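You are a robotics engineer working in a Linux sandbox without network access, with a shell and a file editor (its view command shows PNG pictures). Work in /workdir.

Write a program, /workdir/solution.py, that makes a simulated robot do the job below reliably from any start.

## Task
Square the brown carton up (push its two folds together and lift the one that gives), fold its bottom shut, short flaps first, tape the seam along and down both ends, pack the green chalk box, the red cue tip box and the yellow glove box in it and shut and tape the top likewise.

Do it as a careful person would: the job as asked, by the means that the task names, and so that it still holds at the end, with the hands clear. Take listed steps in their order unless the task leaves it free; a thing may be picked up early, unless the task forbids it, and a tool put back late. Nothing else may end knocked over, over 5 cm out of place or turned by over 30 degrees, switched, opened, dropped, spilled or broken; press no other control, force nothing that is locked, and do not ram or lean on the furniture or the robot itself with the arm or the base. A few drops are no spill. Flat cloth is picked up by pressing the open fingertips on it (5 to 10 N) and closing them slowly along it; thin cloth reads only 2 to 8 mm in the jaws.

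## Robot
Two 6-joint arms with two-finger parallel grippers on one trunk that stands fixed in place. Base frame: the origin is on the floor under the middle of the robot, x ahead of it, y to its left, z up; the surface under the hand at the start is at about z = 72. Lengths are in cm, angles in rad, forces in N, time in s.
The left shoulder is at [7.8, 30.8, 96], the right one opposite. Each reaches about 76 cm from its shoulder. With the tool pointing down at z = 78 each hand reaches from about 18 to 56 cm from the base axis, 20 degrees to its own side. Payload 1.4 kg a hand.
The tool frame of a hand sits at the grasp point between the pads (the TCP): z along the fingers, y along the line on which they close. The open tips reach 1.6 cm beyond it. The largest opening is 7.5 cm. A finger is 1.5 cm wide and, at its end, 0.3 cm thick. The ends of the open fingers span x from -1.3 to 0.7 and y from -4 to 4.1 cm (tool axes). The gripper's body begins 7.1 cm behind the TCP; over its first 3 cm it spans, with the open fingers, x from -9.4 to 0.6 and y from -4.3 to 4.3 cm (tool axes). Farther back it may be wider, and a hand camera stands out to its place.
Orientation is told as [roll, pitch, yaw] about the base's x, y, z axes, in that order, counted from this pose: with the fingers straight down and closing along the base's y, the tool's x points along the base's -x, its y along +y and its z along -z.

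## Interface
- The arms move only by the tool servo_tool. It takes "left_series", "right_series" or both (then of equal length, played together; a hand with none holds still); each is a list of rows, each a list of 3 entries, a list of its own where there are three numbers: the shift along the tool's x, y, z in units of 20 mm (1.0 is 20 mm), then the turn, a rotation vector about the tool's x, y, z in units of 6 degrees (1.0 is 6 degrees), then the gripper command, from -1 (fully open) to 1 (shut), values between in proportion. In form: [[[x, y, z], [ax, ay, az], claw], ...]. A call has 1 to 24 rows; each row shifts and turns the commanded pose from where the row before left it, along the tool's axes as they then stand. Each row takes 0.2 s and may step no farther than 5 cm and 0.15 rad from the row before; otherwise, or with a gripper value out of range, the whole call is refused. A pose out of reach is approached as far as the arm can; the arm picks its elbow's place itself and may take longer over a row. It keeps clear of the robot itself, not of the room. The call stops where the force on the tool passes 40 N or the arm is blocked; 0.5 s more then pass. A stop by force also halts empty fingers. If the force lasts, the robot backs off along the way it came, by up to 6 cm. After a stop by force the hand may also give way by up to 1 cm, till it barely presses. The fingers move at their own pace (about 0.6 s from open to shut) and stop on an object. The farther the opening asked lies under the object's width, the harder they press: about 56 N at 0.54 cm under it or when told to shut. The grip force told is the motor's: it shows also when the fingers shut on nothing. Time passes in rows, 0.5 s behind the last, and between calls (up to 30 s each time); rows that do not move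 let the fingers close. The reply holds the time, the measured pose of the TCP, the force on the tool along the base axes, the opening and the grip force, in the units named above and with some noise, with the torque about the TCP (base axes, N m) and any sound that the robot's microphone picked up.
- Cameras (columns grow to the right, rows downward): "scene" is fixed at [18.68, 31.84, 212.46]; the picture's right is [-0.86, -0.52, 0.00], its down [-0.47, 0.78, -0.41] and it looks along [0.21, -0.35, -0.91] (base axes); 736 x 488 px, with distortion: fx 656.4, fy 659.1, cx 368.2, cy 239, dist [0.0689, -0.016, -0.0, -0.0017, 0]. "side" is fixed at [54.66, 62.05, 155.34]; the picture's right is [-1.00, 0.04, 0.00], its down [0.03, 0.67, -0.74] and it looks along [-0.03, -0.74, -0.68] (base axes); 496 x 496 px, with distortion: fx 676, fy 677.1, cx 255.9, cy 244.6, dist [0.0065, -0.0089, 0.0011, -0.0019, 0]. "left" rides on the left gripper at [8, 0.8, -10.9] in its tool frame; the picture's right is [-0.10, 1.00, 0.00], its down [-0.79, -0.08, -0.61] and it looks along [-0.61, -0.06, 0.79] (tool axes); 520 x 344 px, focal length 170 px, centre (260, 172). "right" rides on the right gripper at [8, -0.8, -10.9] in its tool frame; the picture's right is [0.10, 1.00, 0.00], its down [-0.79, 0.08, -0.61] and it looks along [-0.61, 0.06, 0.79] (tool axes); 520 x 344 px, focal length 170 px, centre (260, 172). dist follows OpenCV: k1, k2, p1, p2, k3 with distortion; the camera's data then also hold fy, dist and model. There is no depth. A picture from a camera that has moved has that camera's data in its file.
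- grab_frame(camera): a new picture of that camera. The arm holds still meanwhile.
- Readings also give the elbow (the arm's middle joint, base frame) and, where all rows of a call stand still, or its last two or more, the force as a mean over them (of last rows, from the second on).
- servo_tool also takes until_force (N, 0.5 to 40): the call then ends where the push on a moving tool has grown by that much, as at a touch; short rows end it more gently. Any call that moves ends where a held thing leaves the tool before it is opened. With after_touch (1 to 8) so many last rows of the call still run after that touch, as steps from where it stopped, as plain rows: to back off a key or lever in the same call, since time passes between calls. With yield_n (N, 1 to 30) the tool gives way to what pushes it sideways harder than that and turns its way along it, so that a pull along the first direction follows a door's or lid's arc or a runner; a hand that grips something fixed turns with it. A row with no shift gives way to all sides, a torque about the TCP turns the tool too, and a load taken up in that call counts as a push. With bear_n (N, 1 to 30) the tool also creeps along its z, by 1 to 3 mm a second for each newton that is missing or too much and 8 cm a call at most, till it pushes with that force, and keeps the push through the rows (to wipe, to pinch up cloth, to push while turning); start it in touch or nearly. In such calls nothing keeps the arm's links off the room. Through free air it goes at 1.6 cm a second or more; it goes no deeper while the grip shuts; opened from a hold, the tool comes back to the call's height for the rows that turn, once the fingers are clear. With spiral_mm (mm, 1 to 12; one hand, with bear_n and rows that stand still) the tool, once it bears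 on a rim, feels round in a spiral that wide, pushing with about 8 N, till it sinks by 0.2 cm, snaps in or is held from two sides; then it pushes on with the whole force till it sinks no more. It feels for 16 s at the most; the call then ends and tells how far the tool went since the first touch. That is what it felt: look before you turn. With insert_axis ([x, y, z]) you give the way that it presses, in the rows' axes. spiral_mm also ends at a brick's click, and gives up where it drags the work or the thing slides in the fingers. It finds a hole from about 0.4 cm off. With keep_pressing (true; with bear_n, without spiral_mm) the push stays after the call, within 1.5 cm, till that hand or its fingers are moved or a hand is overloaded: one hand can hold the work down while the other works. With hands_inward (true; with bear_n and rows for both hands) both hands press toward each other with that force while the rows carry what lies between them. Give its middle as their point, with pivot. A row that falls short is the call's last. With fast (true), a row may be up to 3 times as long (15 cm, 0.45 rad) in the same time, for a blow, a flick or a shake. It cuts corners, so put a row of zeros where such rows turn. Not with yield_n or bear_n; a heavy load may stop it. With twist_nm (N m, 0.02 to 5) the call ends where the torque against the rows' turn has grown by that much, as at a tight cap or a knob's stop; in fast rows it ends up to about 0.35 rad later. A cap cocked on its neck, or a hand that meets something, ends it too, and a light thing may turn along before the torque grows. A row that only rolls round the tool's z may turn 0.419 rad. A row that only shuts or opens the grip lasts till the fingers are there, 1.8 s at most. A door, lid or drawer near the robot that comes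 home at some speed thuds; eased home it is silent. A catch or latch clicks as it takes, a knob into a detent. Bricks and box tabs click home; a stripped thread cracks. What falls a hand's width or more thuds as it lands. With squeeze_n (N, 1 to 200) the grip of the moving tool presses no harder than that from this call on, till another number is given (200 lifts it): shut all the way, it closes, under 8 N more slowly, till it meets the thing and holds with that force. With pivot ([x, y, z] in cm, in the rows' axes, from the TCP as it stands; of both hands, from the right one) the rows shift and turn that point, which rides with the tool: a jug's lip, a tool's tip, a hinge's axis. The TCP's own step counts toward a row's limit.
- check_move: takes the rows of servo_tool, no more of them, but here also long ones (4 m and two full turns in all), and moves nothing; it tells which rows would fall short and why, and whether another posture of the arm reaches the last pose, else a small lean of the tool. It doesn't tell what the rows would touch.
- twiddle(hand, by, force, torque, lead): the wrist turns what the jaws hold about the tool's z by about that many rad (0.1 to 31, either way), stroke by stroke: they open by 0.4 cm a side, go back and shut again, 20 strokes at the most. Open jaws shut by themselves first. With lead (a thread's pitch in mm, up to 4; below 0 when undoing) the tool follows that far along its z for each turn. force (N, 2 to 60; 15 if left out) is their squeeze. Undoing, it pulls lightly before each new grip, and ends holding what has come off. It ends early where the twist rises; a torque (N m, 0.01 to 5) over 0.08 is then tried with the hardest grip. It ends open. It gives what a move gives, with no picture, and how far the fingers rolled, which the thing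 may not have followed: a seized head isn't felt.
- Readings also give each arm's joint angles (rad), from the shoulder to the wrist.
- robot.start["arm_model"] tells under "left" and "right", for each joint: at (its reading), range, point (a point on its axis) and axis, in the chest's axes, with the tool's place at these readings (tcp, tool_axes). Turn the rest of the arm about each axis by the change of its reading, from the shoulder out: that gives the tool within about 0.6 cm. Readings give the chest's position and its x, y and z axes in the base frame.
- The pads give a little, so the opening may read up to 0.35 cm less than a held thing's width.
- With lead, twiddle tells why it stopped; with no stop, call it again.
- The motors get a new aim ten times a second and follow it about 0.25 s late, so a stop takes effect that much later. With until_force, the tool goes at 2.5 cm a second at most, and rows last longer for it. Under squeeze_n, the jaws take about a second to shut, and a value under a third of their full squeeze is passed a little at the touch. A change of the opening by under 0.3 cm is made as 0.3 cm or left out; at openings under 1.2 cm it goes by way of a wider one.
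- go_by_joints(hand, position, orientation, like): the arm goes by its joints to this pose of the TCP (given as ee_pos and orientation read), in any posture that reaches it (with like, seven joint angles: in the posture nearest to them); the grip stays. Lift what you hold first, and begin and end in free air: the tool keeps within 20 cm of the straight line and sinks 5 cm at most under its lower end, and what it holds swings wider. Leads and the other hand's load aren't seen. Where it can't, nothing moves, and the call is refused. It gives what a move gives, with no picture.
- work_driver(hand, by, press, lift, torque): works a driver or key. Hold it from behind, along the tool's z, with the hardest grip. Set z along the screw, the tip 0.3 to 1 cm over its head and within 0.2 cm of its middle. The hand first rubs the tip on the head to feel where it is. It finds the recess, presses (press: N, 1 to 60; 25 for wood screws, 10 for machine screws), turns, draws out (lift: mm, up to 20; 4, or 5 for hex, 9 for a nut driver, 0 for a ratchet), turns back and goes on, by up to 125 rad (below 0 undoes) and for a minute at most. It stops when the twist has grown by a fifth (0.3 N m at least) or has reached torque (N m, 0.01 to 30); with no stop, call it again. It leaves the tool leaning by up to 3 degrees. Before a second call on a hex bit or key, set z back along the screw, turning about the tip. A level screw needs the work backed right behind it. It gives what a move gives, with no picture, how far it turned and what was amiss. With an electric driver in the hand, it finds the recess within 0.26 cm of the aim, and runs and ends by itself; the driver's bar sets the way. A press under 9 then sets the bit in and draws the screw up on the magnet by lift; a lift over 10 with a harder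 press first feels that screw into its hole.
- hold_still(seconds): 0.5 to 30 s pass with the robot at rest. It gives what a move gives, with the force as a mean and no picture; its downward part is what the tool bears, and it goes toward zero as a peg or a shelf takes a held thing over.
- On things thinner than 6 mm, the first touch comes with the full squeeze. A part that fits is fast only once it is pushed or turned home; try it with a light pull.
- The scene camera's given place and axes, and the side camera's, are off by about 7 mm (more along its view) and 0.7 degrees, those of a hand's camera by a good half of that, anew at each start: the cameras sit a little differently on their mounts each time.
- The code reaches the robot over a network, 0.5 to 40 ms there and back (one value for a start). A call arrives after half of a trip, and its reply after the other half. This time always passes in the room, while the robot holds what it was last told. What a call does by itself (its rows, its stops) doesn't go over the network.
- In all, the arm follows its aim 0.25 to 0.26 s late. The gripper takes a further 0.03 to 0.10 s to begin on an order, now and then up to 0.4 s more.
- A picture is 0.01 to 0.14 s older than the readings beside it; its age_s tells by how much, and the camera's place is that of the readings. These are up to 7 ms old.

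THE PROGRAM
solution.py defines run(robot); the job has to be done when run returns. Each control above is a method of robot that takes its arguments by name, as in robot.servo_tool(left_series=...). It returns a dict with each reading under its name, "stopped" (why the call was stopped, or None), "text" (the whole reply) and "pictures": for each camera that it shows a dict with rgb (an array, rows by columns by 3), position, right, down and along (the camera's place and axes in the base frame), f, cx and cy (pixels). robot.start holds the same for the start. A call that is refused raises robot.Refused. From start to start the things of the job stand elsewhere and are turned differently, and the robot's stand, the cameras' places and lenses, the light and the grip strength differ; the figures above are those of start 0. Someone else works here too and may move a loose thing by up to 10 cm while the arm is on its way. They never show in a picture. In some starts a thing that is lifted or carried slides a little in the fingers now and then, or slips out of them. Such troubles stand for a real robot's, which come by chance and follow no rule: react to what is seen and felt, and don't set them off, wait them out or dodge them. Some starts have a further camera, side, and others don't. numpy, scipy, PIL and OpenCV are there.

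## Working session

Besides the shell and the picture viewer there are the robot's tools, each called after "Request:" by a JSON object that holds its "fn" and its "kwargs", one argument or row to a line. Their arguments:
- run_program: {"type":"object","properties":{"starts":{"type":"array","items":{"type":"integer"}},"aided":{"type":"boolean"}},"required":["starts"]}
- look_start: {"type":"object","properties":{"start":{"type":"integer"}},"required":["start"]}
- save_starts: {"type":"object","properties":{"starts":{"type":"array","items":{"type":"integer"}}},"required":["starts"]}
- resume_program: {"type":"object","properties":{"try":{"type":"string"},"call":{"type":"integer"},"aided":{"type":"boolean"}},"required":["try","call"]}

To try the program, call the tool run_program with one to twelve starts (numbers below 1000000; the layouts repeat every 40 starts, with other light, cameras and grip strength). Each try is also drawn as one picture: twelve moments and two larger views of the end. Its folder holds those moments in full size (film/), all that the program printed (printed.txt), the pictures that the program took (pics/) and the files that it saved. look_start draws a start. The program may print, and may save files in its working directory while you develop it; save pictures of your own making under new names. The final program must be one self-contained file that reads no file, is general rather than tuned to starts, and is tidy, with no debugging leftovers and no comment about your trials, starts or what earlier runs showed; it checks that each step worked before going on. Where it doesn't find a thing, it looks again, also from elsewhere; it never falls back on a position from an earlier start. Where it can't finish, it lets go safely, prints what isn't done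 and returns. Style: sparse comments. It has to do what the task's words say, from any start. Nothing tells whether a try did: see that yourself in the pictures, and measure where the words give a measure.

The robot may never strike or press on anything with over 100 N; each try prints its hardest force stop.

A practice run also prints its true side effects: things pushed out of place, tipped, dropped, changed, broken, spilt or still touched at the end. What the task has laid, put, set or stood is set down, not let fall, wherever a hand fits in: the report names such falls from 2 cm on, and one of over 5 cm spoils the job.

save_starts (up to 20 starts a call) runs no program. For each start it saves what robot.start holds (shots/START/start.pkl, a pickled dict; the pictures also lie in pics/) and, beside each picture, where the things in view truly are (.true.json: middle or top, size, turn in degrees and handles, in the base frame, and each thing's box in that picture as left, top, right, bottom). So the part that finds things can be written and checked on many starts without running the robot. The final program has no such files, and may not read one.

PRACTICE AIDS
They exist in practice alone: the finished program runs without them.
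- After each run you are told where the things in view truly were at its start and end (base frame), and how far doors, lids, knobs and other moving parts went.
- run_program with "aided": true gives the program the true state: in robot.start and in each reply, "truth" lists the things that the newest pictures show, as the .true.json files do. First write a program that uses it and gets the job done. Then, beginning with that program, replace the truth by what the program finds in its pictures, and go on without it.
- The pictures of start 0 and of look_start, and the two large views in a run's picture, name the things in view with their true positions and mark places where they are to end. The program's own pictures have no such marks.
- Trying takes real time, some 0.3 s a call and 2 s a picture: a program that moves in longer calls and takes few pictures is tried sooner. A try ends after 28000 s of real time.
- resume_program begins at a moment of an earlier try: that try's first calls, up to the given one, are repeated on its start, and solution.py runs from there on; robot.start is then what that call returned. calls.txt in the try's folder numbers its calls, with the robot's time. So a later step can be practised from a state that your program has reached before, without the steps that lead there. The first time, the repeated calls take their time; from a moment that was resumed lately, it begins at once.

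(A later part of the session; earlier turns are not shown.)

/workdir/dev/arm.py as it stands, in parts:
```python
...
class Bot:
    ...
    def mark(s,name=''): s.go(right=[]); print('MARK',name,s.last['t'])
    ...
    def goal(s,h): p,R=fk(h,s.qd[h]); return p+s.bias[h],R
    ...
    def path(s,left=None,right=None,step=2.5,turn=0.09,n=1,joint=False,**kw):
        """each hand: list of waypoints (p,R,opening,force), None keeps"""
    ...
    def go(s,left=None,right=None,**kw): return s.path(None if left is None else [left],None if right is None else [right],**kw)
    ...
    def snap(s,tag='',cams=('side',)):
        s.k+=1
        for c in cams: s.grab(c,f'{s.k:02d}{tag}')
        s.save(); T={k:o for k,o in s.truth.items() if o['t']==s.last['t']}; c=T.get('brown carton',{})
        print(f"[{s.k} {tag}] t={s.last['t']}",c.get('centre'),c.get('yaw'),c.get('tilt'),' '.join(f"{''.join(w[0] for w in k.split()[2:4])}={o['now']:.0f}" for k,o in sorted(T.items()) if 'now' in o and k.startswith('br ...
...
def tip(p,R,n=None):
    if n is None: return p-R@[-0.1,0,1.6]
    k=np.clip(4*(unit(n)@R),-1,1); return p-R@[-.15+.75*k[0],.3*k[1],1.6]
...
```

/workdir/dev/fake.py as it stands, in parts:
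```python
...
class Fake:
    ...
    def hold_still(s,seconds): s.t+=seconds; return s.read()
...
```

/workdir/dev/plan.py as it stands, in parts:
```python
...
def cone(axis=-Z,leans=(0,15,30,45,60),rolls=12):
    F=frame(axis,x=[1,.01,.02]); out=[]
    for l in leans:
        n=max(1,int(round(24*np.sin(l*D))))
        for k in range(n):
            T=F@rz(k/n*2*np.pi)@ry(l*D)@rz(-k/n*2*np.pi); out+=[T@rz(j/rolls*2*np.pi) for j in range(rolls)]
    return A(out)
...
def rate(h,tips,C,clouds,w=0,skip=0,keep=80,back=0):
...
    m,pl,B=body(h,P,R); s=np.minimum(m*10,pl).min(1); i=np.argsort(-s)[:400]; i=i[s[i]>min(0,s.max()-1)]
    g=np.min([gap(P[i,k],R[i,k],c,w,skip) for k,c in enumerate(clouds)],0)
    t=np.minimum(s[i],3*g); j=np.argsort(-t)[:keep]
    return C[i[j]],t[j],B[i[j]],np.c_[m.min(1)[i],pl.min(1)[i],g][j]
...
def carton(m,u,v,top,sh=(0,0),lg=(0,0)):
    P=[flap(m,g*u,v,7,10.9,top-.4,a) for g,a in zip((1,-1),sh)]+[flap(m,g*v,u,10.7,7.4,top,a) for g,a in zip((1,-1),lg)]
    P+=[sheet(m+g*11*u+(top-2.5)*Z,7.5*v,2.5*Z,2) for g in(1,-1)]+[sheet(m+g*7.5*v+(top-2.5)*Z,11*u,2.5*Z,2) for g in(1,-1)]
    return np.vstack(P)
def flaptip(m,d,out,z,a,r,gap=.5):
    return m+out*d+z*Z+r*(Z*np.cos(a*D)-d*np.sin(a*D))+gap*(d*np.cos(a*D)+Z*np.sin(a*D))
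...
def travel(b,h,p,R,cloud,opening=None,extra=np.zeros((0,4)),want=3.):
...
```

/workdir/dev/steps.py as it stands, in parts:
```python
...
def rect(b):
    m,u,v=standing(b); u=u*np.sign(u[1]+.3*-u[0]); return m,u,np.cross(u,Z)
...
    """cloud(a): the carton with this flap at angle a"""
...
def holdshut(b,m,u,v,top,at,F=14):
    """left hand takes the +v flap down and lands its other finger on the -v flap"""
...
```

```bash
cd /workdir; cat dev/plan.py dev/steps.py; cat solution.py; cat dev/fake.py
```

```text
from arm import *
def iks(h,P,R):
    """vectorised: joints, margin (rad), elbow, wrist, W"""
    g=SG[h]; base=A([6,-30*g,96.]); W=P-R@[4.4,0,16.63]-base
    a=np.arctan2(W[...,1],W[...,0]); c,s=np.cos(a),np.sin(a); N=R@AHEAD.T
    n0=c[...,None]*N[...,0,:]+s[...,None]*N[...,1,:]; n1=c[...,None]*N[...,1,:]-s[...,None]*N[...,0,:]
    yaw=np.arcsin(np.clip(n1[...,0],-1,1)); phi=np.arctan2(-N[...,2,0],n0[...,0]); roll=np.arctan2(-n1[...,2],n1[...,1])
    phi=np.where(phi<-2,phi+2*np.pi,phi)
    r=np.hypot(W[...,0],W[...,1])-2-7.4*np.cos(phi); z=W[...,2]+7.4*np.sin(phi); d=np.hypot(r,z)
    e=np.arccos(np.clip((d*d-26.4**2-FORE**2)/(2*26.4*FORE),-1,1))
    q2=np.arctan2(r,z)-np.arctan2(FORE*np.sin(e),26.4+FORE*np.cos(e))
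    Q=np.stack([g*a,q2,e+BEND,phi-q2-e-BEND+np.pi/2,np.pi/2-g*yaw,g*roll],-1)
    m=np.minimum(np.minimum(Q-LO,HI-Q).min(-1),(26.4+FORE-d)/8)
    at=lambda r,z: base+np.stack([c*(r+2),s*(r+2),z],-1)
    return Q,m,at(26.4*np.sin(q2),26.4*np.cos(q2)),at(r,z),W+base
TP=A([[0,0,0,1.2],[-1.5,0,-3.5,2.5],[-2,2,-8,2.6],[-2,-2,-8,2.6],[-7,2,-8,2.6],[-7,-2,-8,2.6],[-4.4,0,-12.5,3.2],[8,0,-10.9,2.6],[4,0,-10,2.6]])
RAD=np.r_[TP[:,3],6.7,8.6,[4.1]*5]
def place(P,R,pts): return P[...,None,:]+np.swapaxes(R@A(pts,float).T,-1,-2)
def body(h,P,R):
    Q,m,el,wr,W=iks(h,P,R)
    B=np.concatenate([place(P,R,TP[:,:3]),np.stack([W]+[wr+(el-wr)*k for k in (0,.2,.4,.6,.8,1)],-2)],-2)
    S=np.concatenate([place(P,R,[[-3.9,0,-5.8],[8.6,0,-13.8]]),B[...,9:11,:]],-2)
    d=np.stack([S[...,0]-12.7,abs(S[...,1])-39.7,abs(S[...,2]-83.65)-1.65],-1)
    pl=(np.linalg.norm(np.maximum(d,0),axis=-1)+np.minimum(d.max(-1),0)-[10.3,4.9,6.5,5]).min(-1)
    return m,pl,B
def apart(a,b): return (np.linalg.norm(a[...,:,None,:]-b[...,None,:,:],axis=-1)-RAD[:,None]-RAD).min((-1,-2))
def gap(P,R,cloud,w=0,skip=0.):
    """distance from the hand to the nearest point; the last `skip` cm of the fingers don't count"""
    L=((cloud-P[...,None,:])@R).astype(np.float32); x,y,z=L[...,0],abs(L[...,1]),L[...,2]; mx=np.maximum
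    side=mx(x-.6,mx(np.minimum((z-x-2.5)*.707,(z-.408*x+.164)*.926),-9.4-x))
    fing=mx(mx(side,mx(z-1.6+skip,-7.1-z)),mx(w/2-y if w>1 else -9,y-w/2-.3-(1.6-z)*.125))
    box=mx(mx(abs(x+4.4)-5,y-4.3),abs(z+8.6)-1.5)
    mot=mx(np.hypot(x+4.4,y)-3.3,abs(z+15)-5)
    cam=mx(mx(abs(x-8)-1.6,y-2.2),abs(z+11.2)-1.6); stalk=mx(mx(abs(x-4)-4,y-1.2),abs(z+11.2)-.7)
    return np.minimum(np.minimum(np.minimum(fing,box),np.minimum(mot,cam)),stalk).min(-1)
def sheet(c,a,b,s=1.3):
    """points on the rectangle c +-a +-b"""
    i,j=[np.linspace(-1,1,int(2*np.linalg.norm(k)/s)+2) for k in (a,b)]
    return (c+i[:,None,None]*a+j[None,:,None]*b).reshape(-1,3)
def cone(axis=-Z,leans=(0,15,30,45,60),rolls=12):
    F=frame(axis,x=[1,.01,.02]); out=[]
    for l in leans:
        n=max(1,int(round(24*np.sin(l*D))))
        for k in range(n):
            T=F@rz(k/n*2*np.pi)@ry(l*D)@rz(-k/n*2*np.pi); out+=[T@rz(j/rolls*2*np.pi) for j in range(rolls)]
    return A(out)
def soft(x,cap): return np.minimum(x,cap)+.02*x
def rate(h,tips,C,clouds,w=0,skip=0,keep=80,back=0):
    tips=A(tips); R=np.repeat(C[:,None],len(tips),1); P=tips-R@[-.1,0,1.6]-R[...,2]*(back*np.ones(len(tips)))[:,None]
    m,pl,B=body(h,P,R); s=np.minimum(m*10,pl).min(1); i=np.argsort(-s)[:400]; i=i[s[i]>min(0,s.max()-1)]
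    g=np.min([gap(P[i,k],R[i,k],c,w,skip) for k,c in enumerate(clouds)],0)
    t=np.minimum(s[i],3*g); j=np.argsort(-t)[:keep]
    return C[i[j]],t[j],B[i[j]],np.c_[m.min(1)[i],pl.min(1)[i],g][j]
def pair(L,Rr):
    d=apart(L[2][:,None],Rr[2][None]).min(-1); s=np.minimum(d,np.minimum(L[1][:,None],Rr[1][None]))+.05*(L[1][:,None]+Rr[1][None])
    i,j=np.unravel_index(s.argmax(),s.shape)
    return L[0][i],Rr[0][j],s[i,j],(L[3][i],Rr[3][j],d[i,j])
def flap(m,d,a,half,out,z,ang):
    """points of a flap whose hinge lies `out` along d"""
    k=Z*np.cos(ang*D)-d*np.sin(ang*D); return sheet(m+out*d+z*Z+3.75*k,half*a,3.75*k)
def carton(m,u,v,top,sh=(0,0),lg=(0,0)):
    P=[flap(m,g*u,v,7,10.9,top-.4,a) for g,a in zip((1,-1),sh)]+[flap(m,g*v,u,10.7,7.4,top,a) for g,a in zip((1,-1),lg)]
    P+=[sheet(m+g*11*u+(top-2.5)*Z,7.5*v,2.5*Z,2) for g in(1,-1)]+[sheet(m+g*7.5*v+(top-2.5)*Z,11*u,2.5*Z,2) for g in(1,-1)]
    return np.vstack(P)
def flaptip(m,d,out,z,a,r,gap=.5):
    return m+out*d+z*Z+r*(Z*np.cos(a*D)-d*np.sin(a*D))+gap*(d*np.cos(a*D)+Z*np.sin(a*D))
from scipy.spatial import cKDTree
def spin(k,a):
    c,s=np.cos(a),np.sin(a); M=np.zeros(a.shape+(3,3)); i,j=(k+1)%3,(k+2)%3
    M[...,k,k]=1; M[...,i,i]=M[...,j,j]=c; M[...,j,i]=s; M[...,i,j]=-s; return M
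def fks(h,Q):
    g=SG[h]; q=np.moveaxis(Q,-1,0); B=spin(2,g*q[0]); f=q[1]+q[2]-np.pi/2
    el=A([6,-30*g,96.])+B@[2,0,0]+B@spin(1,q[1])@[0,0,26.4]; wr=el+B@spin(1,f)@[24.5,0,6]
    M=B@spin(1,f+q[3]); W=wr+M@[7.4,0,0]; R=M@spin(2,-g*(q[4]-np.pi/2))@spin(0,g*q[5])@AHEAD
    return W+R@[4.4,0,16.63],R,el,wr,W
def room(h,Q,tree,other,extra=np.zeros((0,4))):
    P,R,el,wr,W=fks(h,Q)
    B=np.concatenate([place(P,R,TP[:,:3]),np.stack([W]+[wr+(el-wr)*k for k in (0,.2,.4,.6,.8,1)],-2)],-2)
    S=np.concatenate([place(P,R,[[-3.9,0,-5.8],[8.6,0,-13.8]]),B[...,9:11,:],place(P,R,extra[:,:3])],-2)
    d=np.stack([S[...,0]-12.7,abs(S[...,1])-39.7,abs(S[...,2]-83.65)-1.65],-1)
    pl=(np.linalg.norm(np.maximum(d,0),axis=-1)+np.minimum(d.max(-1),0)-np.r_[10.3,4.9,6.5,5,extra[:,3]]).min(-1)
    E=np.concatenate([B,S[...,4:,:]],-2); r=np.r_[TP[:,3],4.5,4.5,[4]*5,extra[:,3]]
    ob=(np.minimum(tree.query(E,distance_upper_bound=12)[0],E[...,2]-72)-r).min(-1)
    oa=(np.linalg.norm(E[...,:,None,:]-other,axis=-1)-np.r_[RAD,extra[:,3]][:,None]-RAD).min((-1,-2))
    return np.minimum(np.minimum(pl,oa),ob)
def travel(b,h,p,R,cloud,opening=None,extra=np.zeros((0,4)),want=3.):
    o='left' if h=='right' else 'right'; other=body(o,*b.goal(o))[2]; tree=cKDTree(cloud); rng=np.random.default_rng(0)
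    q0=b.qd[h]; q1,mg=b.ik(h,p,R)
    if mg<0: raise ValueError((h,p,q1))
    u=np.linspace(0,1,10)[:,None]; W=A([1.5,1.5,1.2,.8,.8,.4])
    def edge(a,c):
        Q=a[...,None,:]*(1-u)+c[...,None,:]*u
        cap=np.minimum(want,np.minimum(c0+4*np.linalg.norm((Q-q0)*W,axis=-1),c1+4*np.linalg.norm((Q-q1)*W,axis=-1)))
        return np.linalg.norm((a-c)*W,axis=-1)+3*np.maximum(cap-room(h,Q,tree,other,extra),0).max(-1)
    c0,c1=[room(h,q,tree,other,extra)-.3 for q in (q0,q1)]; n=120
    def near(q):
        P,Rq=fk(h,q); d=rng.normal(size=(n,3))*5+[0,0,4]-Rq[:,2]*rng.uniform(0,8,(n,1))
        V=iks(h,P+d,np.repeat(Rq[None],n,0))[0]; V+=(q1+q0-2*q)*rng.uniform(0,.5,(n,1))*(rng.random((n,1))<.4); V[0]=q
        return np.clip(V,LO+.05,HI-.05)
    Va,Vb=near(q0),near(q1); ea,eb=edge(q0,Va),edge(Vb,q1)
    i=np.r_[0,np.argsort(ea+.7*np.linalg.norm((Va-q1)*W,axis=-1)-.35*np.minimum(room(h,Va,tree,other,extra),7))[:15]]
    j=np.r_[0,np.argsort(eb+.7*np.linalg.norm((Vb-q0)*W,axis=-1)-.35*np.minimum(room(h,Vb,tree,other,extra),7))[:15]]
    u=np.linspace(0,1,24)[:,None]; T=ea[i][:,None]+eb[j]+edge(Va[i][:,None],Vb[j][None]); k,l=np.unravel_index(T.argmin(),T.shape)
    way=[q0,Va[i[k]],Vb[j[l]],q1]; Q=np.vstack([a*(1-u)+c*u for a,c in zip(way,way[1:])])
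    print('travel',h,'room %.1f (ends %.1f %.1f)'%(room(h,Q,tree,other,extra).min(),c0,c1))
    return b.path(**{h:[[fk(h,q)[0]+b.bias[h],fk(h,q)[1],opening,0*Z] for q in way[1:]]},joint=True,step=3.2)
from plan import *
S={'left':1,'right':-1}
def rect(b):
    m,u,v=standing(b); u=u*np.sign(u[1]+.3*-u[0]); return m,u,np.cross(u,Z)
def shorts(b,m,u,v,top,hold=10):
    C=cone(leans=(15,25,35,45),rolls=16); rad=lambda a:np.interp(a,[0,90,140],[6.3,5.3,6])
    An=(0,45,90,135); cl=[carton(m,u,v,top,(a,a)) for a in An]
    best=pair(*[rate(h,[flaptip(m,g*u,10.9,top-.4,a,rad(a),1.2) for a in An],C,cl,skip=0) for h,g in S.items()]); print('shorts',best[2:])
    RR=dict(left=best[0],right=best[1])
    def arc(h,a,F=0,gap=.2):
        g=S[h]; R=RR[h]; nn=g*u*np.cos(a*D)+Z*np.sin(a*D)
        return [tip(flaptip(m,g*u,10.9,top-.4,a,rad(a),gap),R,-nn),R,0,-F*nn]
    for h in ('right','left'): p=arc(h,0,gap=4); travel(b,h,p[0],p[1],carton(m,u,v,top),0)
    b.go(**{h:arc(h,0,gap=1) for h in S})
    for A_ in ((0,10,20,30),(45,60,75,90),(105,120,135)):
        b.path(**{h:[arc(h,a,F=min(a/10,3.5)) for a in A_] for h in S},step=.6); b.snap(f'at{A_[-1]}')
        if abs(b.truth['brown carton back wall']['now']-90)>22: return False
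    b.show(); b.last.update(b.r.hold_still(seconds=hold))
    b.path(**{h:[arc(h,a) for a in range(120,59,-15)]+[arc(h,60,gap=4)] for h in S},step=1); b.snap('rest'); return True
def longs(b,m,u,v,top,hold=10):
    C=cone(leans=(15,25,35,45,55),rolls=16); rad=lambda a:np.interp(a,[0,90],[6.3,5])
    An=(0,45,90); cl=[carton(m,u,v,top,(85,85),(a,a)) for a in An]
    best=max((pair(*[rate(h,[flaptip(m,k*g*v,7.4,top,a,rad(a),1.2) for a in An],C,cl,skip=0) for h,g in S.items()])+(k,) for k in (1,-1)),key=lambda x:x[2]); print('longs',best[2:])
    RR=dict(left=best[0],right=best[1]); k=best[4]
    def arc(h,a,F=0,gap=.2):
        d=k*S[h]*v; R=RR[h]; nn=d*np.cos(a*D)+Z*np.sin(a*D)
        return [tip(flaptip(m,d,7.4,top,a,rad(a),gap),R,-nn),R,0,-F*nn]
    cloud=carton(m,u,v,top,(80,80))
    for h in S: p,R=b.goal(h); b.go(**{h:[p-4*R[:,2]+3*Z]})
    for h in ('right','left'): p=arc(h,0,gap=4); travel(b,h,p[0],p[1],cloud,0)
    b.go(**{h:arc(h,0,gap=1) for h in S})
    for A_ in ((0,10,20,30),(45,60),(75,90)):
        b.path(**{h:[arc(h,a,F=min(a/7,7)) for a in A_] for h in S},step=.6); b.snap(f'at{A_[-1]}')
    b.show(); b.last.update(b.r.hold_still(seconds=hold)); b.snap('held')
    b.path(**{h:[arc(h,a) for a in range(80,19,-15)]+[arc(h,20,gap=3)] for h in S},step=1); b.snap('rest'); return True
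def tube(M,e,t,n):
    """open carton: long axis e, tube axis t"""
    return np.vstack([sheet(M+g*11*e,12.55*t,7.5*n,1.5) for g in(1,-1)]+[sheet(M+g*7.5*n,12.55*t,11*e,1.5) for g in(1,-1)])
def still(b,c,tol=1):
    d=np.linalg.norm((A(b.truth['brown carton']['centre'])-c)[:2]); assert d<tol,d
OTHER={'left':'right','right':'left'}
def pinches(d): return A([frame(-Z*np.cos(l*D)+np.cross(d,Z)*np.sin(l*D),y=g*d) for l in range(-60,61,10) for g in (1,-1)])
def fold(b,h,m,d,out,z,amax,cloud,pinch,peak,hold=6,stay=False):
    """cloud(a): the carton with this flap at angle a"""
    o=OTHER[h]; C=cone(leans=(0,10,20,30,40,50),rolls=16); rad=lambda a:np.interp(a,[0,90,140],[6,5,5.5])
    An=(0,0,45,90,amax); cl=[cloud(a) for a in An]
    me=rate(h,[flaptip(m,d,out,z,a,rad(a),g) for a,g in zip(An,(3.5,1.2,1.2,1.2,1.2))],C,cl)
    at=m-d*(out if pinch else out+.3)+Z*(z+3.7 if pinch else z-1.5)
    you=rate(o,[at]*5,pinches(d),cl,w=4,back=A([8,0,0,0,0])) if pinch else rate(o,[at-4*d]+[at-d]*4,cone(leans=(15,30,45,60,75)),cl)
    R,Ro,sc,info=pair(me,you); print('fold',h,'%.1f'%sc,*info,R[:,2],Ro[:,2])
    def arc(a,F=0,gap=.2):
        nn=d*np.cos(a*D)+Z*np.sin(a*D); return [tip(flaptip(m,d,out,z,a,rad(a),gap),R,-nn),R,0,-F*nn]
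    p=tip(at,Ro,None if pinch else d); pre=p-8*Ro[:,2] if pinch else p-4*d
    for k,w,op in [(o,[pre,Ro],4 if pinch else 0),(h,arc(0,gap=3.5)[:2],0)][::1 if apart(body(o,pre,Ro)[2],body(h,*b.goal(h))[2])>3 else -1]:
        travel(b,k,*w,cloud(0),op)
    b.go(**{o:[p,Ro],h:arc(0,gap=1.5)},step=1.2)
    if pinch: b.go(**{o:[None,None,0]},n=6,squeeze_n=30)
    b.snap('set'); p0=b.pose(o)[0]; m0=m
    for a in (0,10,20,30,45,60,75,90,105,120,135):
        if a>amax: break
        F=peak*np.interp(a,[0,15,60,90],[0,1,.8,.7])
        b.go(**{h:arc(a,F),o:[None,None,None,d*F*max(np.cos(a*D),0)*(a<50)]},step=.6)
        s=(b.pose(o)[0]-p0)@d; m=m0+d*min(s,0 if not pinch else 9)
        if a in (10,20,30,60,90,135): b.snap(f'{a} s={s:.1f} e={np.round(b.pose(h)[0]-b.goal(h)[0],1)} F={b.last[h+"_force"]}')
    b.last.update(b.r.hold_still(seconds=hold))
    if stay: b.go(**{o:[pre,None,None,0*Z]}); return
    back=max(amax-70,15); b.path(**{h:[arc(a) for a in range(amax-15,back-1,-15)]+[arc(back,gap=3)]},step=1)
    if pinch: b.go(**{o:[None,None,4]},n=4,squeeze_n=200)
    b.go(**{o:[pre]}); b.snap('rest')

def straddles(v):
    out=[]
    for psi in range(-40,41,10):
        y=rz(psi*D)@v
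        out+=[frame(-Z*np.cos(l*D)+np.cross(y,Z)*np.sin(l*D),y=g*y) for l in range(-50,51,10) for g in (1,-1)]
    return A(out)
def holdshut(b,m,u,v,top,at,F=14):
    """left hand takes the +v flap down and lands its other finger on the -v flap"""
    An=(25,45,90); C=straddles(v); pt=lambda a,g: flaptip(m+at*u,v,7.4,top,a,5.4,g)-2*v
    Cs,sc,B,info=rate('left',[pt(a,g) for a,g in zip(An,(4,1.2,1.2))],C,[carton(m,u,v,top,(90,90),(a,90)) for a in An],w=4.5,keep=200)
    d=apart(B,body('right',*b.goal('right'))[2]).min(1); i=np.argmax(np.minimum(sc,d)+.1*info[:,0]+Cs[:,2,2]*-.3); R=Cs[i]; print('hold',sc[i],d[i],info[i],R[:,2],R[:,1])
    w=3.6/abs(R[:,1]@v)
    def arc(a,F=0,g=.2): nn=v*np.cos(a*D)+Z*np.sin(a*D); return [tip(pt(a,g),R,-Z),R,w,-F*nn]
    travel(b,'left',*arc(25,g=4)[:2],carton(m,u,v,top,(80,80),(35,90)),w)
    b.path(left=[arc(a,F=np.interp(a,[35,90],[0,6])) for a in (25,40,55,70,80,90)],step=.7); b.snap('down')
    b.go(left=arc(90,F)); p,Rr=b.goal('right'); b.go(right=[p+Z,None,None,0*Z]); b.go(right=[p+3*Z-4*Rr[:,2]]); b.snap('held'); b.show()
import sys,os,time
sys.path.insert(0,'/workdir/dev')
from steps import *
def run(robot):
    b=Bot(robot); b.snap()
    m,u,v=rect(b); top=17.7
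    C=cone(leans=(0,10,20,30,40),rolls=16); rad=lambda a:5.5
    An=(70,90,135); cl=[carton(m,u,v,top,(max(a,80),)*2) for a in An]
    best=pair(*[rate(h,[flaptip(m,g*u,11.1,top-.4,a,rad(a),1.2) for a in An],C,cl) for h,g in S.items()]); print('shorts',best[2:])
    RR=dict(left=best[0],right=best[1])
    def arc(h,a,F=0,gap=.2):
        g=S[h]; R=RR[h]; nn=g*u*np.cos(a*D)+Z*np.sin(a*D)
        return [tip(flaptip(m,g*u,11.1,top-.4,a,rad(a),gap),R,-nn),R,0,-F*nn]
    for h in S: travel(b,h,*arc(h,65,gap=2.5)[:2],cl[0],0)
    for k,hold in enumerate((0.5,30,30)):
        b.path(**{h:[arc(h,a,F=np.interp(a,[75,135],[0,5])) for a in (65,80,100,120,135,142)] for h in S},step=1); b.snap('over'); robot.hold_still(seconds=hold)
        b.path(**{h:[arc(h,a) for a in (120,100,80,60)] for h in S},step=1); b.snap(f'rest {hold}')
    for s in (5,15,30): b.last.update(robot.hold_still(seconds=s)); b.snap(f'+{s}')
    b.mark()
"""python3 -O dev/fake.py T : dry-run solution.py from the saved state at robot time T"""
import sys,glob,pickle,os,runpy
sys.path.insert(0,'/workdir/dev')
import arm
from plan import *
T=float(sys.argv[1]); f=max((f for f in glob.glob('/workdir/state/*.pkl') if abs(float(f.split('/')[-1].split('_')[0])-T)<.06),key=os.path.getmtime); S=pickle.load(open(f,'rb'))
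class Fake:
    def __init__(s):
        s.t=T; s.c={h:fk(h,S['qc'][h]) for h in HANDS}; s.o=dict(S['claw']); s.start=s.read()
    def read(s):
        r=dict(t=round(s.t,1),stopped=None,text='')
        for h in HANDS:
            p,R=s.c[h]; r.update({h+'_ee_pos':list(p),h+'_orientation':list(rpy(R)),h+'_force':[0,0,0],h+'_moment':[0,0,0],h+'_opening':s.o[h],h+'_grip_force':0})
        return r
    def servo_tool(s,left_series=None,right_series=None,**k):
        G={h:v for h,v in (('left',left_series),('right',right_series)) if v}; worst={}
        for i in range(len(next(iter(G.values())))):
            for h,v in G.items():
                d,a,c=v[i]; p,R=s.c[h]
                if np.linalg.norm(d)*2>5 or np.linalg.norm(a)*6*D>.15: raise ValueError(('row too long',h,i,d,a))
                s.c[h]=(p+R@d*2,R@rm(A(a)*6*D)); s.o[h]=(1-c)*3.75
            B={h:body(h,*s.c[h]) for h in HANDS}; s.t+=.2
            for n,x in [('arm-arm',apart(B['left'][2],B['right'][2]))]+[(h+' plate',B[h][1]) for h in G]:
                if x<.5: worst[n]=round(min(worst.get(n,9),float(x)),1)
        if worst: print('   !!',round(s.t,1),worst)
        s.t+=.5; return s.read()
    def hold_still(s,seconds): s.t+=seconds; return s.read()
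    def grab_frame(s,camera): return {'pictures':{camera:{}}}
def init(s,robot,off=OFF2): s.r=robot; s.last=dict(robot.start); s.__dict__.update(S)
arm.Bot.__init__=init; arm.Bot.save=lambda s:None; arm.Bot.snap=lambda s,*a,**k:None; arm.Bot.show=lambda s,*a,**k:None
os.chdir('/tmp'); runpy.run_path('/workdir/solution.py')['run'](Fake()); print('dry run ok')
```

```bash
cd /workdir; tail -3 runs/048_start2/calls.txt | cut -c1-200; cat runs/048_start2/printed.txt | tail -30; ls runs/048_start2/ runs/048_start2/pics | head -50; cat dev/mont.py
```

```text
157 341.4 s hold_still
158 341.4 s grab_frame
159 342.2 s servo_tool
state /workdir/state/203.9_30.51_52.48_-16.79.pkl 0.0
[41 ] t=203.9 [42.9, -0.4, 84.6] 149.0 90 bb=0 bt=1 bw=90 fb=0 ft=1 lb=79 lt=0 lw=90 rb=77 rw=90
shorts (np.float64(1.6861142456531524), (array([0.35, 5.92, 0.51]), array([ 0.4 , 21.33,  0.58]), np.float64(4.552554783659989)))
travel left room 2.2 (ends 5.3 1.9)
travel right room 3.0 (ends 4.1 3.9)
[42 over] t=213.8 [42.8, -0.5, 84.6] 149.0 90 bb=0 bt=2 bw=90 fb=0 ft=-0 lb=149 lt=0 lw=90 rb=127 rt=-0 rw=90
[43 rest 0.5] t=217.6 [43.0, -0.6, 84.6] 149.0 90 bb=0 bt=1 bw=91 fb=0 ft=-0 lb=86 lt=0 lw=89 rb=77 rt=-0 rw=89
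[44 over] t=220.2 [43.1, -0.7, 84.6] 150.0 90 bb=0 bt=1 bw=91 fb=-0 ft=0 lb=147 lt=0 lw=89 rb=127 rt=-0 rw=89
[45 rest 30] t=253.5 [43.2, -0.7, 84.6] 150.0 90 bb=0 bt=1 bw=92 fb=-0 ft=-0 lb=91 lt=0 lw=88 rb=77 rt=-0 rw=88
[46 over] t=256.2 [43.4, -0.9, 84.6] 150.0 90 bb=0 bt=1 bw=92 fb=-0 ft=-0 lb=145 lt=0 lw=88 rb=127 rt=-0 rw=88
[47 rest 30] t=289.8 [43.3, -0.9, 84.6] 150.0 90 bb=0 bt=1 bw=92 fb=-0 ft=-0 lb=91 lt=0 lw=88 rb=78 rt=-0 rw=88
[48 +5] t=295.3 [43.3, -0.9, 84.6] 150.0 90 bb=0 bt=1 bw=92 fb=-0 ft=-0 lb=91 lt=0 lw=88 rb=77 rt=-0 rw=88
[49 +15] t=310.9 [43.3, -0.9, 84.6] 150.0 90 bb=0 bt=1 bw=92 fb=-0 ft=-0 lb=91 lt=0 lw=88 rb=77 rt=-0 rw=88
[50 +30] t=341.4 [43.3, -0.9, 84.6] 150.0 90 bb=0 bt=1 bw=92 fb=-0 ft=-0 lb=91 lt=0 lw=88 rb=77 rt=-0 rw=88
MARK  342.2
runs/048_start2/:
41_side.pkl
42over_side.pkl
43rest 0.5_side.pkl
44over_side.pkl
45rest 30_side.pkl
46over_side.pkl
47rest 30_side.pkl
48+5_side.pkl
49+15_side.pkl
50+30_side.pkl
calls.txt
film
film.png
pics
printed.txt
solution.py

runs/048_start2/pics:
170_side.json
170_side.png
174_side.json
174_side.png
178_side.json
178_side.png
180_side.json
180_side.png
184_side.json
184_side.png
186_side.json
186_side.png
190_side.json
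190_side.png
192_side.json
192_side.png
195_side.json
195_side.png
198_side.json
198_side.png
#!/usr/bin/env python3
"""mont.py cols scale file[:x0,y0,x1,y1] ... -> v/a.jpg"""
import sys,pickle,os,numpy as np,cv2
os.system("rm -f /workdir/v/a.jpg")
cols=int(sys.argv[1]); wid=int(sys.argv[2]); ims=[]
for a in sys.argv[3:]:
    f,*c=a.split(':')
    im=pickle.load(open(f,'rb'))['pic']['rgb'][...,::-1] if f.endswith('pkl') else cv2.imread(f)
    if c: x0,y0,x1,y1=map(int,c[0].split(',')); im=im[y0:y1,x0:x1]
    k=wid/im.shape[1]; im=cv2.resize(np.ascontiguousarray(im),None,fx=k,fy=k,interpolation=cv2.INTER_CUBIC if k>1 else cv2.INTER_AREA)
    g=float(os.environ.get('G',1)); im=(255*(im/255.)**g).astype(np.uint8)
    cv2.putText(im,os.path.basename(f)[:-4],(3,14),0,0.5,(255,255,0),1); ims.append(im)
rows=[]
for i in range(0,len(ims),cols):
    r=ims[i:i+cols]; H=max(m.shape[0] for m in r); W=np.zeros((H,wid*cols,3),np.uint8)
    for j,m in enumerate(r): W[:m.shape[0],j*wid:j*wid+m.shape[1]]=m[:,:wid]
    rows.append(W)
cv2.imwrite('/workdir/v/a.jpg',np.vstack(rows),[1,90])
```

```bash
cd /workdir
cat > solution.py <<'E'
import sys,os,time
sys.path.insert(0,'/workdir/dev')
from steps import *
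def run(robot):
    b=Bot(robot); b.snap()
    m,u,v=rect(b); top=17.7; print(m,u,v)
    p,R=b.goal('right'); b.go(right=[p+8*Z]); travel(b,'right',A([38,-35,100.]),DOWN,carton(m,u,v,top,(80,90)),0)
    C=cone(leans=(0,10,20),rolls=24); rad=lambda a:5.5
    An=(70,90,135,150); cl=[carton(m,u,v,top,(max(a,80),90)) for a in An]
    r=rate('left',[flaptip(m,u,11.1,top-.4,a,rad(a),1.2) for a in An],C,cl); R=r[0][0]; print(r[3][0],R[:,2],R[:,0])
    def arc(a,F=0,gap=.2):
        nn=u*np.cos(a*D)+Z*np.sin(a*D)
        return [tip(flaptip(m,u,11.1,top-.4,a,rad(a),gap),R,-nn),R,0,-F*nn]
    travel(b,'left',*arc(65,gap=2.5)[:2],cl[0],0)
    b.path(left=[arc(a,F=np.interp(a,[75,135],[0,5])) for a in (65,80,100,120,135,145)],step=1); b.snap('over'); b.last.update(robot.hold_still(seconds=10))
    b.path(left=[arc(a) for a in (120,100,80,60)],step=1); b.snap('rest')
    m,u,v=rect(b)
    fold(b,'left',m,v,7.4,top,90,lambda a:carton(m,u,v,top,(90,90),(a,0)),False,7)
    b.mark('one')
    m,u,v=rect(b)
    fold(b,'right',m,-v,7.4,top,90,lambda a:carton(m,u,v,top,(90,90),(35,a)),False,7,stay=True)
    b.mark('two')
    m,u,v=rect(b)
    holdshut(b,m,u,v,top,6)
    b.mark('held')
E
python3 -O dev/fake.py 342.2
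```

```text
[39.15 -7.35 72.  ] [-0.87  0.5   0.  ] [ 0.5   0.87 -0.  ]
travel right room 3.8 (ends 6.7 21.6)
[ 0.24 13.04  0.55] [ 0.   -0.17 -0.98] [-0.51  0.85 -0.15]
travel left room 0.9 (ends 0.6 3.6)
fold left 2.7 [ 0.27 21.15  0.81] [0.52 9.32 1.11] 11.157740019252268 [ 0.   -0.5  -0.87] [ 0.31  0.81 -0.5 ]
travel right room 4.6 (ends 15.7 4.3)
travel left room 2.8 (ends 2.5 3.1)
MARK one 399.5
fold right 2.8 [ 0.58 18.43  0.83] [ 0.49 23.08  1.07] 10.95682826400501 [ 0.24  0.24 -0.94] [-0.18 -0.85 -0.5 ]
travel left room 4.2 (ends 4.3 4.4)
travel right room 3.2 (ends 4.3 2.9)
MARK two 422.4
hold 1.2613681554794312 1.362335729501834 [ 0.93 14.46  0.42] [ 0.22 -0.6  -0.77] [ 0.94  0.34 -0.  ]
travel left room 3.0 (ends 4.4 2.7)
MARK held 435.8
dry run ok
```

Request:
{"fn": "resume_program", "kwargs": {
  "try": "048_start2",
  "call": 159,
  "aided": true
}}

```text
start 2: the program ran to its end; ended at 446 s after 61 calls; force stops 1, the hardest at 41 N; side effects: parcel back bottom is still touched; parcel front bottom is still touched; picture: runs/049_start2/film.png
truly, at the start (base frame, cm): brown carton middle [49.1, -1.1, 72.2], turned -135.0 degrees; green chalk box middle [50.1, 25.5, 73.4], turned 30.0 degrees; brown carton inside top [46.0, 2.1, 79.8], turned -135.0 degrees; red cue tip box middle [65.9, 17.1, 73.5], turned -142.0 degrees; yellow glove box middle [70.9, 5.9, 73.7], turned -83.0 degrees; brown carton back bottom flap middle [32.3, -5.4, 73.1], turned to 0.0 degrees (shut 90.0, open 0.0); brown carton left bottom flap middle [45.6, 7.4, 72.8], turned to 0.0 degrees (shut 90.0, open 0.0); brown carton right bottom flap middle [30.1, -8.1, 72.4], turned to -0.0 degrees (shut 90.0, open 0.0); brown carton front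 bottom flap middle [42.9, 5.2, 72.2], turned to 0.0 degrees (shut 90.0, open 0.0); brown carton back wall middle [38.5, -11.7, 73.1], turned to 178.0 degrees (shut 90.0, open 0.0); red tape gun middle [19.7, -24.6, 74.9], turned -45.0 degrees; brown carton left wall middle [51.6, 1.4, 72.8], turned to 2.0 degrees (shut 90.0, open 0.0); brown carton back top flap middle [44.8, -17.9, 73.1], turned to 0.0 degrees (shut 90.0, open 0.0); brown carton front top flap middle [55.4, -7.3, 72.2], turned to 0.0 degrees (shut 90.0, open 0.0); brown carton left top flap middle [57.6, -4.6, 72.8], turned to 0.0 degrees (shut 90.0, open 0.0)
truly, at the end (base frame, cm): brown carton middle [40.3, 3.3, 84.3], turned 144.0 degrees; green chalk box middle [50.1, 25.5, 73.4], turned 30.0 degrees; brown carton inside top [35.9, -2.9, 88.8], turned 144.0 degrees; red cue tip box middle [65.9, 17.1, 73.5], turned -142.0 degrees; yellow glove box middle [70.9, 5.9, 73.7], turned -83.0 degrees; brown carton front bottom flap middle [39.0, 1.6, 92.4], turned to 36.0 degrees (shut 90.0, open 0.0); brown carton back bottom flap middle [31.0, -8.6, 93.2], turned to 2.3 degrees (shut 90.0, open 0.0); brown carton right bottom flap middle [29.5, 1.5, 89.5], turned to 82.1 degrees (shut 90.0, open 0.0); brown carton back wall middle [30.9, -8.8, 84.4], turned to 92.5 degrees (shut 90.0, open 0.0); brown carton left bottom flap middle [41.7, -6.9, 89.0], turned to 89.8 degrees (shut 90.0, open 0.0); brown carton right wall middle [26.5, 3.8, 84.3], turned to 87.5 degrees (shut 90.0, open 0.0); brown carton front top flap middle [41.1, 4.4, 75.6], turned to -20.3 degrees (shut 90.0, open 0.0); brown carton left wall middle [44.7, -9.2, 84.3], turned to 87.5 degrees (shut 90.0, open 0.0); brown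 carton right top flap middle [26.5, 3.8, 75.8], turned to -0.1 degrees (shut 90.0, open 0.0); brown carton back top flap middle [31.5, -7.9, 75.6], turned to 17.6 degrees (shut 90.0, open 0.0); brown carton left top flap middle [44.6, -9.3, 75.8], turned to 0.0 degrees (shut 90.0, open 0.0)
truly, parts that move: brown carton back bottom flap turns from 90 (shut) to 0 (open) degrees: 0 at the start, -0.5 to 21.9 on the way, 2.3 at the end; brown carton left bottom flap turns from 90 (shut) to 0 (open) degrees: 0 at the start, 0 to 149.8 on the way, 89.8 at the end; brown carton right bottom flap turns from 90 (shut) to 0 (open) degrees: -0 at the start, -0 to 127.2 on the way, 82.1 at the end; brown carton front bottom flap turns from 90 (shut) to 0 (open) degrees: 0 at the start, -0.2 to 36 on the way, 36 at the end; brown carton back wall turns from 90 (shut) to 0 (open) degrees: 178 at the start, 88.9 to 178 on the way, 92.5 at the end; brown carton left wall turns from 90 (shut) to 0 (open) degrees: 2 at the start, 2 to 91.1 on the way, 87.5 at the end; brown carton back top flap turns from 90 (shut) to 0 (open) degrees: 0 at the start, -3.2 to 19.2 on the way, 17.6 at the end; brown carton front top flap turns from 90 (shut) to 0 (open) degrees: 0 at the start, -20.3 to 8.1 on the way, -20.3 at the end
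0.5 -0.2] F=[7.8, 5.3, 5.0]] t=385.7 [38.5, 2.3, 84.8] 145.0 90 bb=0 bt=1 bw=93 fb=16 ft=-0 lb=90 lt=0 lw=87 rb=78 rt=-0 rw=87
[57 30 s=0.2 e=[-0.1  0.8 -0.1] F=[5.5, 7.3, 6.3]] t=386.6 [38.4, 2.3, 84.6] 145.0 90 bb=0 bt=2 bw=93 fb=24 ft=0 lb=90 lt=0 lw=87 rb=78 rt=-0 rw=87
[58 60 s=-0.3 e=[0.3 2.  1.6] F=[6.4, 9.3, 18.9]] t=389.0 [38.2, 1.8, 84.6] 145.0 90 bb=-0 bt=6 bw=93 fb=27 ft=-4 lb=90 lt=0 lw=87 rb=78 rt=-0 rw=87
[59 90 s=-0.6 e=[1.8 3.  2.5] F=[4.7, 11.8, 20.4]] t=391.3 [38.0, 1.6, 84.6] 145.0 90 bb=-0 bt=8 bw=93 fb=28 ft=-6 lb=90 lt=0 lw=87 rb=79 rt=-0 rw=87
[60 rest] t=402.1 [39.2, 3.0, 84.6] 145.0 90 bb=0 bt=0 bw=93 fb=16 ft=-1 lb=90 lt=0 lw=87 rb=78 rw=87
MARK one 402.9
fold right 2.7 [ 0.61 13.64  0.82] [ 0.49 19.54  1.04] 10.89879447622037 [ 0.24  0.24 -0.94] [-0.18 -0.85 -0.5 ]
travel left room 3.2 (ends 2.9 4.4)
travel right room 2.5 (ends 2.2 2.9)
[61 set] t=412.6 [39.2, 3.0, 84.6] 145.0 90 bb=0 bt=0 bw=93 fb=16 ft=-1 lb=90 lt=0 lw=87 rb=78 rt=-0 rw=87
[62 10 s=0.2 e=[ 0.2 -0.1  0.1] F=[-6.3, -9.6, 0.5]] t=415.1 [39.3, 3.1, 84.6] 144.0 90 bb=9 bt=0 bw=91 fb=16 ft=-0 lb=90 lt=0 lw=89 rb=78 rt=-0 rw=89
[63 20 s=0.2 e=[ 0.2 -0.5  0.2] F=[-7.1, -11.0, 3.7]] t=416.1 [39.3, 3.2, 84.6] 144.0 90 bb=15 bt=0 bw=90 fb=14 ft=1 lb=90 lt=0 lw=90 rb=79 rt=-0 rw=90
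[64 30 s=0.2 e=[-0.1 -0.9  0.2] F=[-6.9, -11.1, 5.8]] t=417.1 [39.2, 3.3, 84.6] 143.0 90 bb=20 bt=-0 bw=89 fb=10 ft=1 lb=90 lt=0 lw=91 rb=79 rt=-0 rw=91
[65 60 s=-1.0 e=[-1.8 -2.1 -0.5] F=[-5.1, -9.2, 9.3]] t=419.4 [39.9, 4.1, 84.6] 143.0 90 bb=18 bt=-2 bw=90 fb=12 ft=8 lb=90 lt=0 lw=91 rb=80 rt=-0 rw=91
[66 90 s=-1.5 e=[-3.3 -3.8 -0.2] F=[-5.4, -11.6, 17.4]] t=421.9 [40.6, 4.2, 84.6] 141.0 90 bb=10 bt=-2 bw=90 fb=12 ft=3 lb=90 lt=0 lw=90 rb=78 rt=-0 rw=90
MARK two 430.1
hold 1.2613681554794312 3.1650605073199745 [ 0.72 14.18  0.42] [ 0.11 -0.63 -0.77] [0.98 0.17 0.  ]
travel left room -0.0 (ends -0.3 2.7)
STOP stopped in row 19 (left hand): the force on the tool passed its limit at 41 N (the readings are from after the stop); the commanded pose is now the measured one
[67 down] t=439.9 [41.3, 5.4, 84.6] 145.0 91 bb=4 bt=18 bw=92 fb=26 ft=-4 lb=90 lt=0 lw=88 rb=80 rt=-0 rw=88
[68 held] t=445.0 [40.3, 3.4, 84.3] 144.0 90 bb=2 bt=18 bw=92 fb=35 ft=-20 lb=90 lt=0 lw=88 rb=82 rt=-0 rw=88
 l at [36.93  5.58 93.76] err [3.72 0.71 2.25] rot [ 0.1 -8.   5.2] F [3.9, 7.2, 22.7] open 4.56
 r at [30.2  -8.52 97.97] err [-2.46 -3.57 -0.29] rot [-9.5  8.2  0.9] F [-2.1, -1.6, -4.8] open 0.0
MARK held 445.8
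```

```bash
cd /workdir; head -16 runs/049_start2/printed.txt | cut -c1-220; ls runs/049_start2/*.pkl | head -30; python3 dev/mont.py 3 500 runs/049_start2/52*.pkl:150,60,496,400 runs/049_start2/53*.pkl:150,60,496,400 runs/049_start2/58*.pkl:150,60,496,400
```

```text
state /workdir/state/342.2_32.84_45.2_-11.51.pkl 0.020000000000003126
[51 ] t=342.2 [43.3, -0.9, 84.6] 150.0 90 bb=0 bt=1 bw=92 fb=-0 ft=-0 lb=91 lt=0 lw=88 rb=77 rt=-0 rw=88
[39.15 -7.35 72.  ] [-0.87  0.5   0.  ] [ 0.5   0.87 -0.  ]
travel right room 3.8 (ends 6.7 21.6)
[ 0.24 13.04  0.55] [ 0.   -0.17 -0.98] [-0.51  0.85 -0.15]
travel left room 0.9 (ends 0.6 3.6)
[52 over] t=359.8 [38.4, 2.4, 84.6] 147.0 90 bb=0 bt=1 bw=93 fb=-0 ft=-0 lb=96 lt=0 lw=87 rb=118 rt=-0 rw=87
[53 rest] t=373.3 [38.4, 2.5, 84.6] 146.0 90 bb=0 bt=1 bw=93 fb=-0 ft=-0 lb=90 lt=0 lw=87 rb=78 rt=-0 rw=87
fold left 2.6 [ 0.43 17.74  0.78] [0.3  3.12 1.1 ] 11.182615853110741 [ 0.   -0.5  -0.87] [ 0.31  0.81 -0.5 ]
travel right room 2.5 (ends 15.7 2.2)
travel left room 3.3 (ends 3.1 3.0)
[54 set] t=382.2 [38.4, 2.5, 84.6] 146.0 90 bb=0 bt=1 bw=93 fb=-0 ft=-0 lb=90 lt=0 lw=87 rb=78 rt=-0 rw=87
[55 10 s=0.2 e=[-0.2  0.1 -0.4] F=[8.2, 2.4, 2.3]] t=384.7 [38.4, 2.4, 84.7] 145.0 90 bb=0 bt=1 bw=93 fb=9 ft=-0 lb=90 lt=0 lw=87 rb=78 rt=-0 rw=87
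[56 20 s=0.2 e=[-0.1  0.5 -0.2] F=[7.8, 5.3, 5.0]] t=385.7 [38.5, 2.3, 84.8] 145.0 90 bb=0 bt=1 bw=93 fb=16 ft=-0 lb=90 lt=0 lw=87 rb=78 rt=-0 rw=87
[57 30 s=0.2 e=[-0.1  0.8 -0.1] F=[5.5, 7.3, 6.3]] t=386.6 [38.4, 2.3, 84.6] 145.0 90 bb=0 bt=2 bw=93 fb=24 ft=0 lb=90 lt=0 lw=87 rb=78 rt=-0 rw=87
[58 60 s=-0.3 e=[0.3 2.  1.6] F=[6.4, 9.3, 18.9]] t=389.0 [38.2, 1.8, 84.6] 145.0 90 bb=-0 bt=6 bw=93 fb=27 ft=-4 lb=90 lt=0 lw=87 rb=78 rt=-0 rw=87
runs/049_start2/51_side.pkl
runs/049_start2/52over_side.pkl
runs/049_start2/53rest_side.pkl
runs/049_start2/54set_side.pkl
runs/049_start2/5510 s=0.2 e=[-0.2  0.1 -0.4] F=[8.2, 2.4, 2.3]_side.pkl
runs/049_start2/5620 s=0.2 e=[-0.1  0.5 -0.2] F=[7.8, 5.3, 5.0]_side.pkl
runs/049_start2/5730 s=0.2 e=[-0.1  0.8 -0.1] F=[5.5, 7.3, 6.3]_side.pkl
runs/049_start2/5860 s=-0.3 e=[0.3 2.  1.6] F=[6.4, 9.3, 18.9]_side.pkl
runs/049_start2/5990 s=-0.6 e=[1.8 3.  2.5] F=[4.7, 11.8, 20.4]_side.pkl
runs/049_start2/60rest_side.pkl
runs/049_start2/61set_side.pkl
runs/049_start2/6210 s=0.2 e=[ 0.2 -0.1  0.1] F=[-6.3, -9.6, 0.5]_side.pkl
runs/049_start2/6320 s=0.2 e=[ 0.2 -0.5  0.2] F=[-7.1, -11.0, 3.7]_side.pkl
runs/049_start2/6430 s=0.2 e=[-0.1 -0.9  0.2] F=[-6.9, -11.1, 5.8]_side.pkl
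runs/049_start2/6560 s=-1.0 e=[-1.8 -2.1 -0.5] F=[-5.1, -9.2, 9.3]_side.pkl
runs/049_start2/6690 s=-1.5 e=[-3.3 -3.8 -0.2] F=[-5.4, -11.6, 17.4]_side.pkl
runs/049_start2/67down_side.pkl
runs/049_start2/68held_side.pkl
Traceback (most recent call last):
  File "/workdir/dev/mont.py", line 8, in <module>
    im=pickle.load(open(f,'rb'))['pic']['rgb'][...,::-1] if f.endswith('pkl') else cv2.imread(f)
                   ~~~~^^^^^^^^
FileNotFoundError: [Errno 2] No such file or directory: 'runs/049_start2/52*.pkl'
```

View /workdir/v/a.jpg

```text
The path /workdir/v/a.jpg does not exist. Please provide a valid path.
```

```bash
cd /workdir; sed -i 's/^    f,\*c=a.split(.:.)/    f,*c=a.split(":"); import glob; f=f if os.path.exists(f) else sorted(glob.glob(f))[0]/' dev/mont.py; python3 dev/mont.py 3 520 'runs/049_start2/51*.pkl:200,100,496,400' 'runs/049_start2/52*.pkl:200,100,496,400' 'runs/049_start2/53*.pkl:200,100,496,400' 'runs/048_start2/44*.pkl:200,100,496,400' 'runs/049_start2/58*.pkl:200,100,496,400'  'runs/049_start2/68*.pkl:200,100,496,400'
```

```text
(no output)
```

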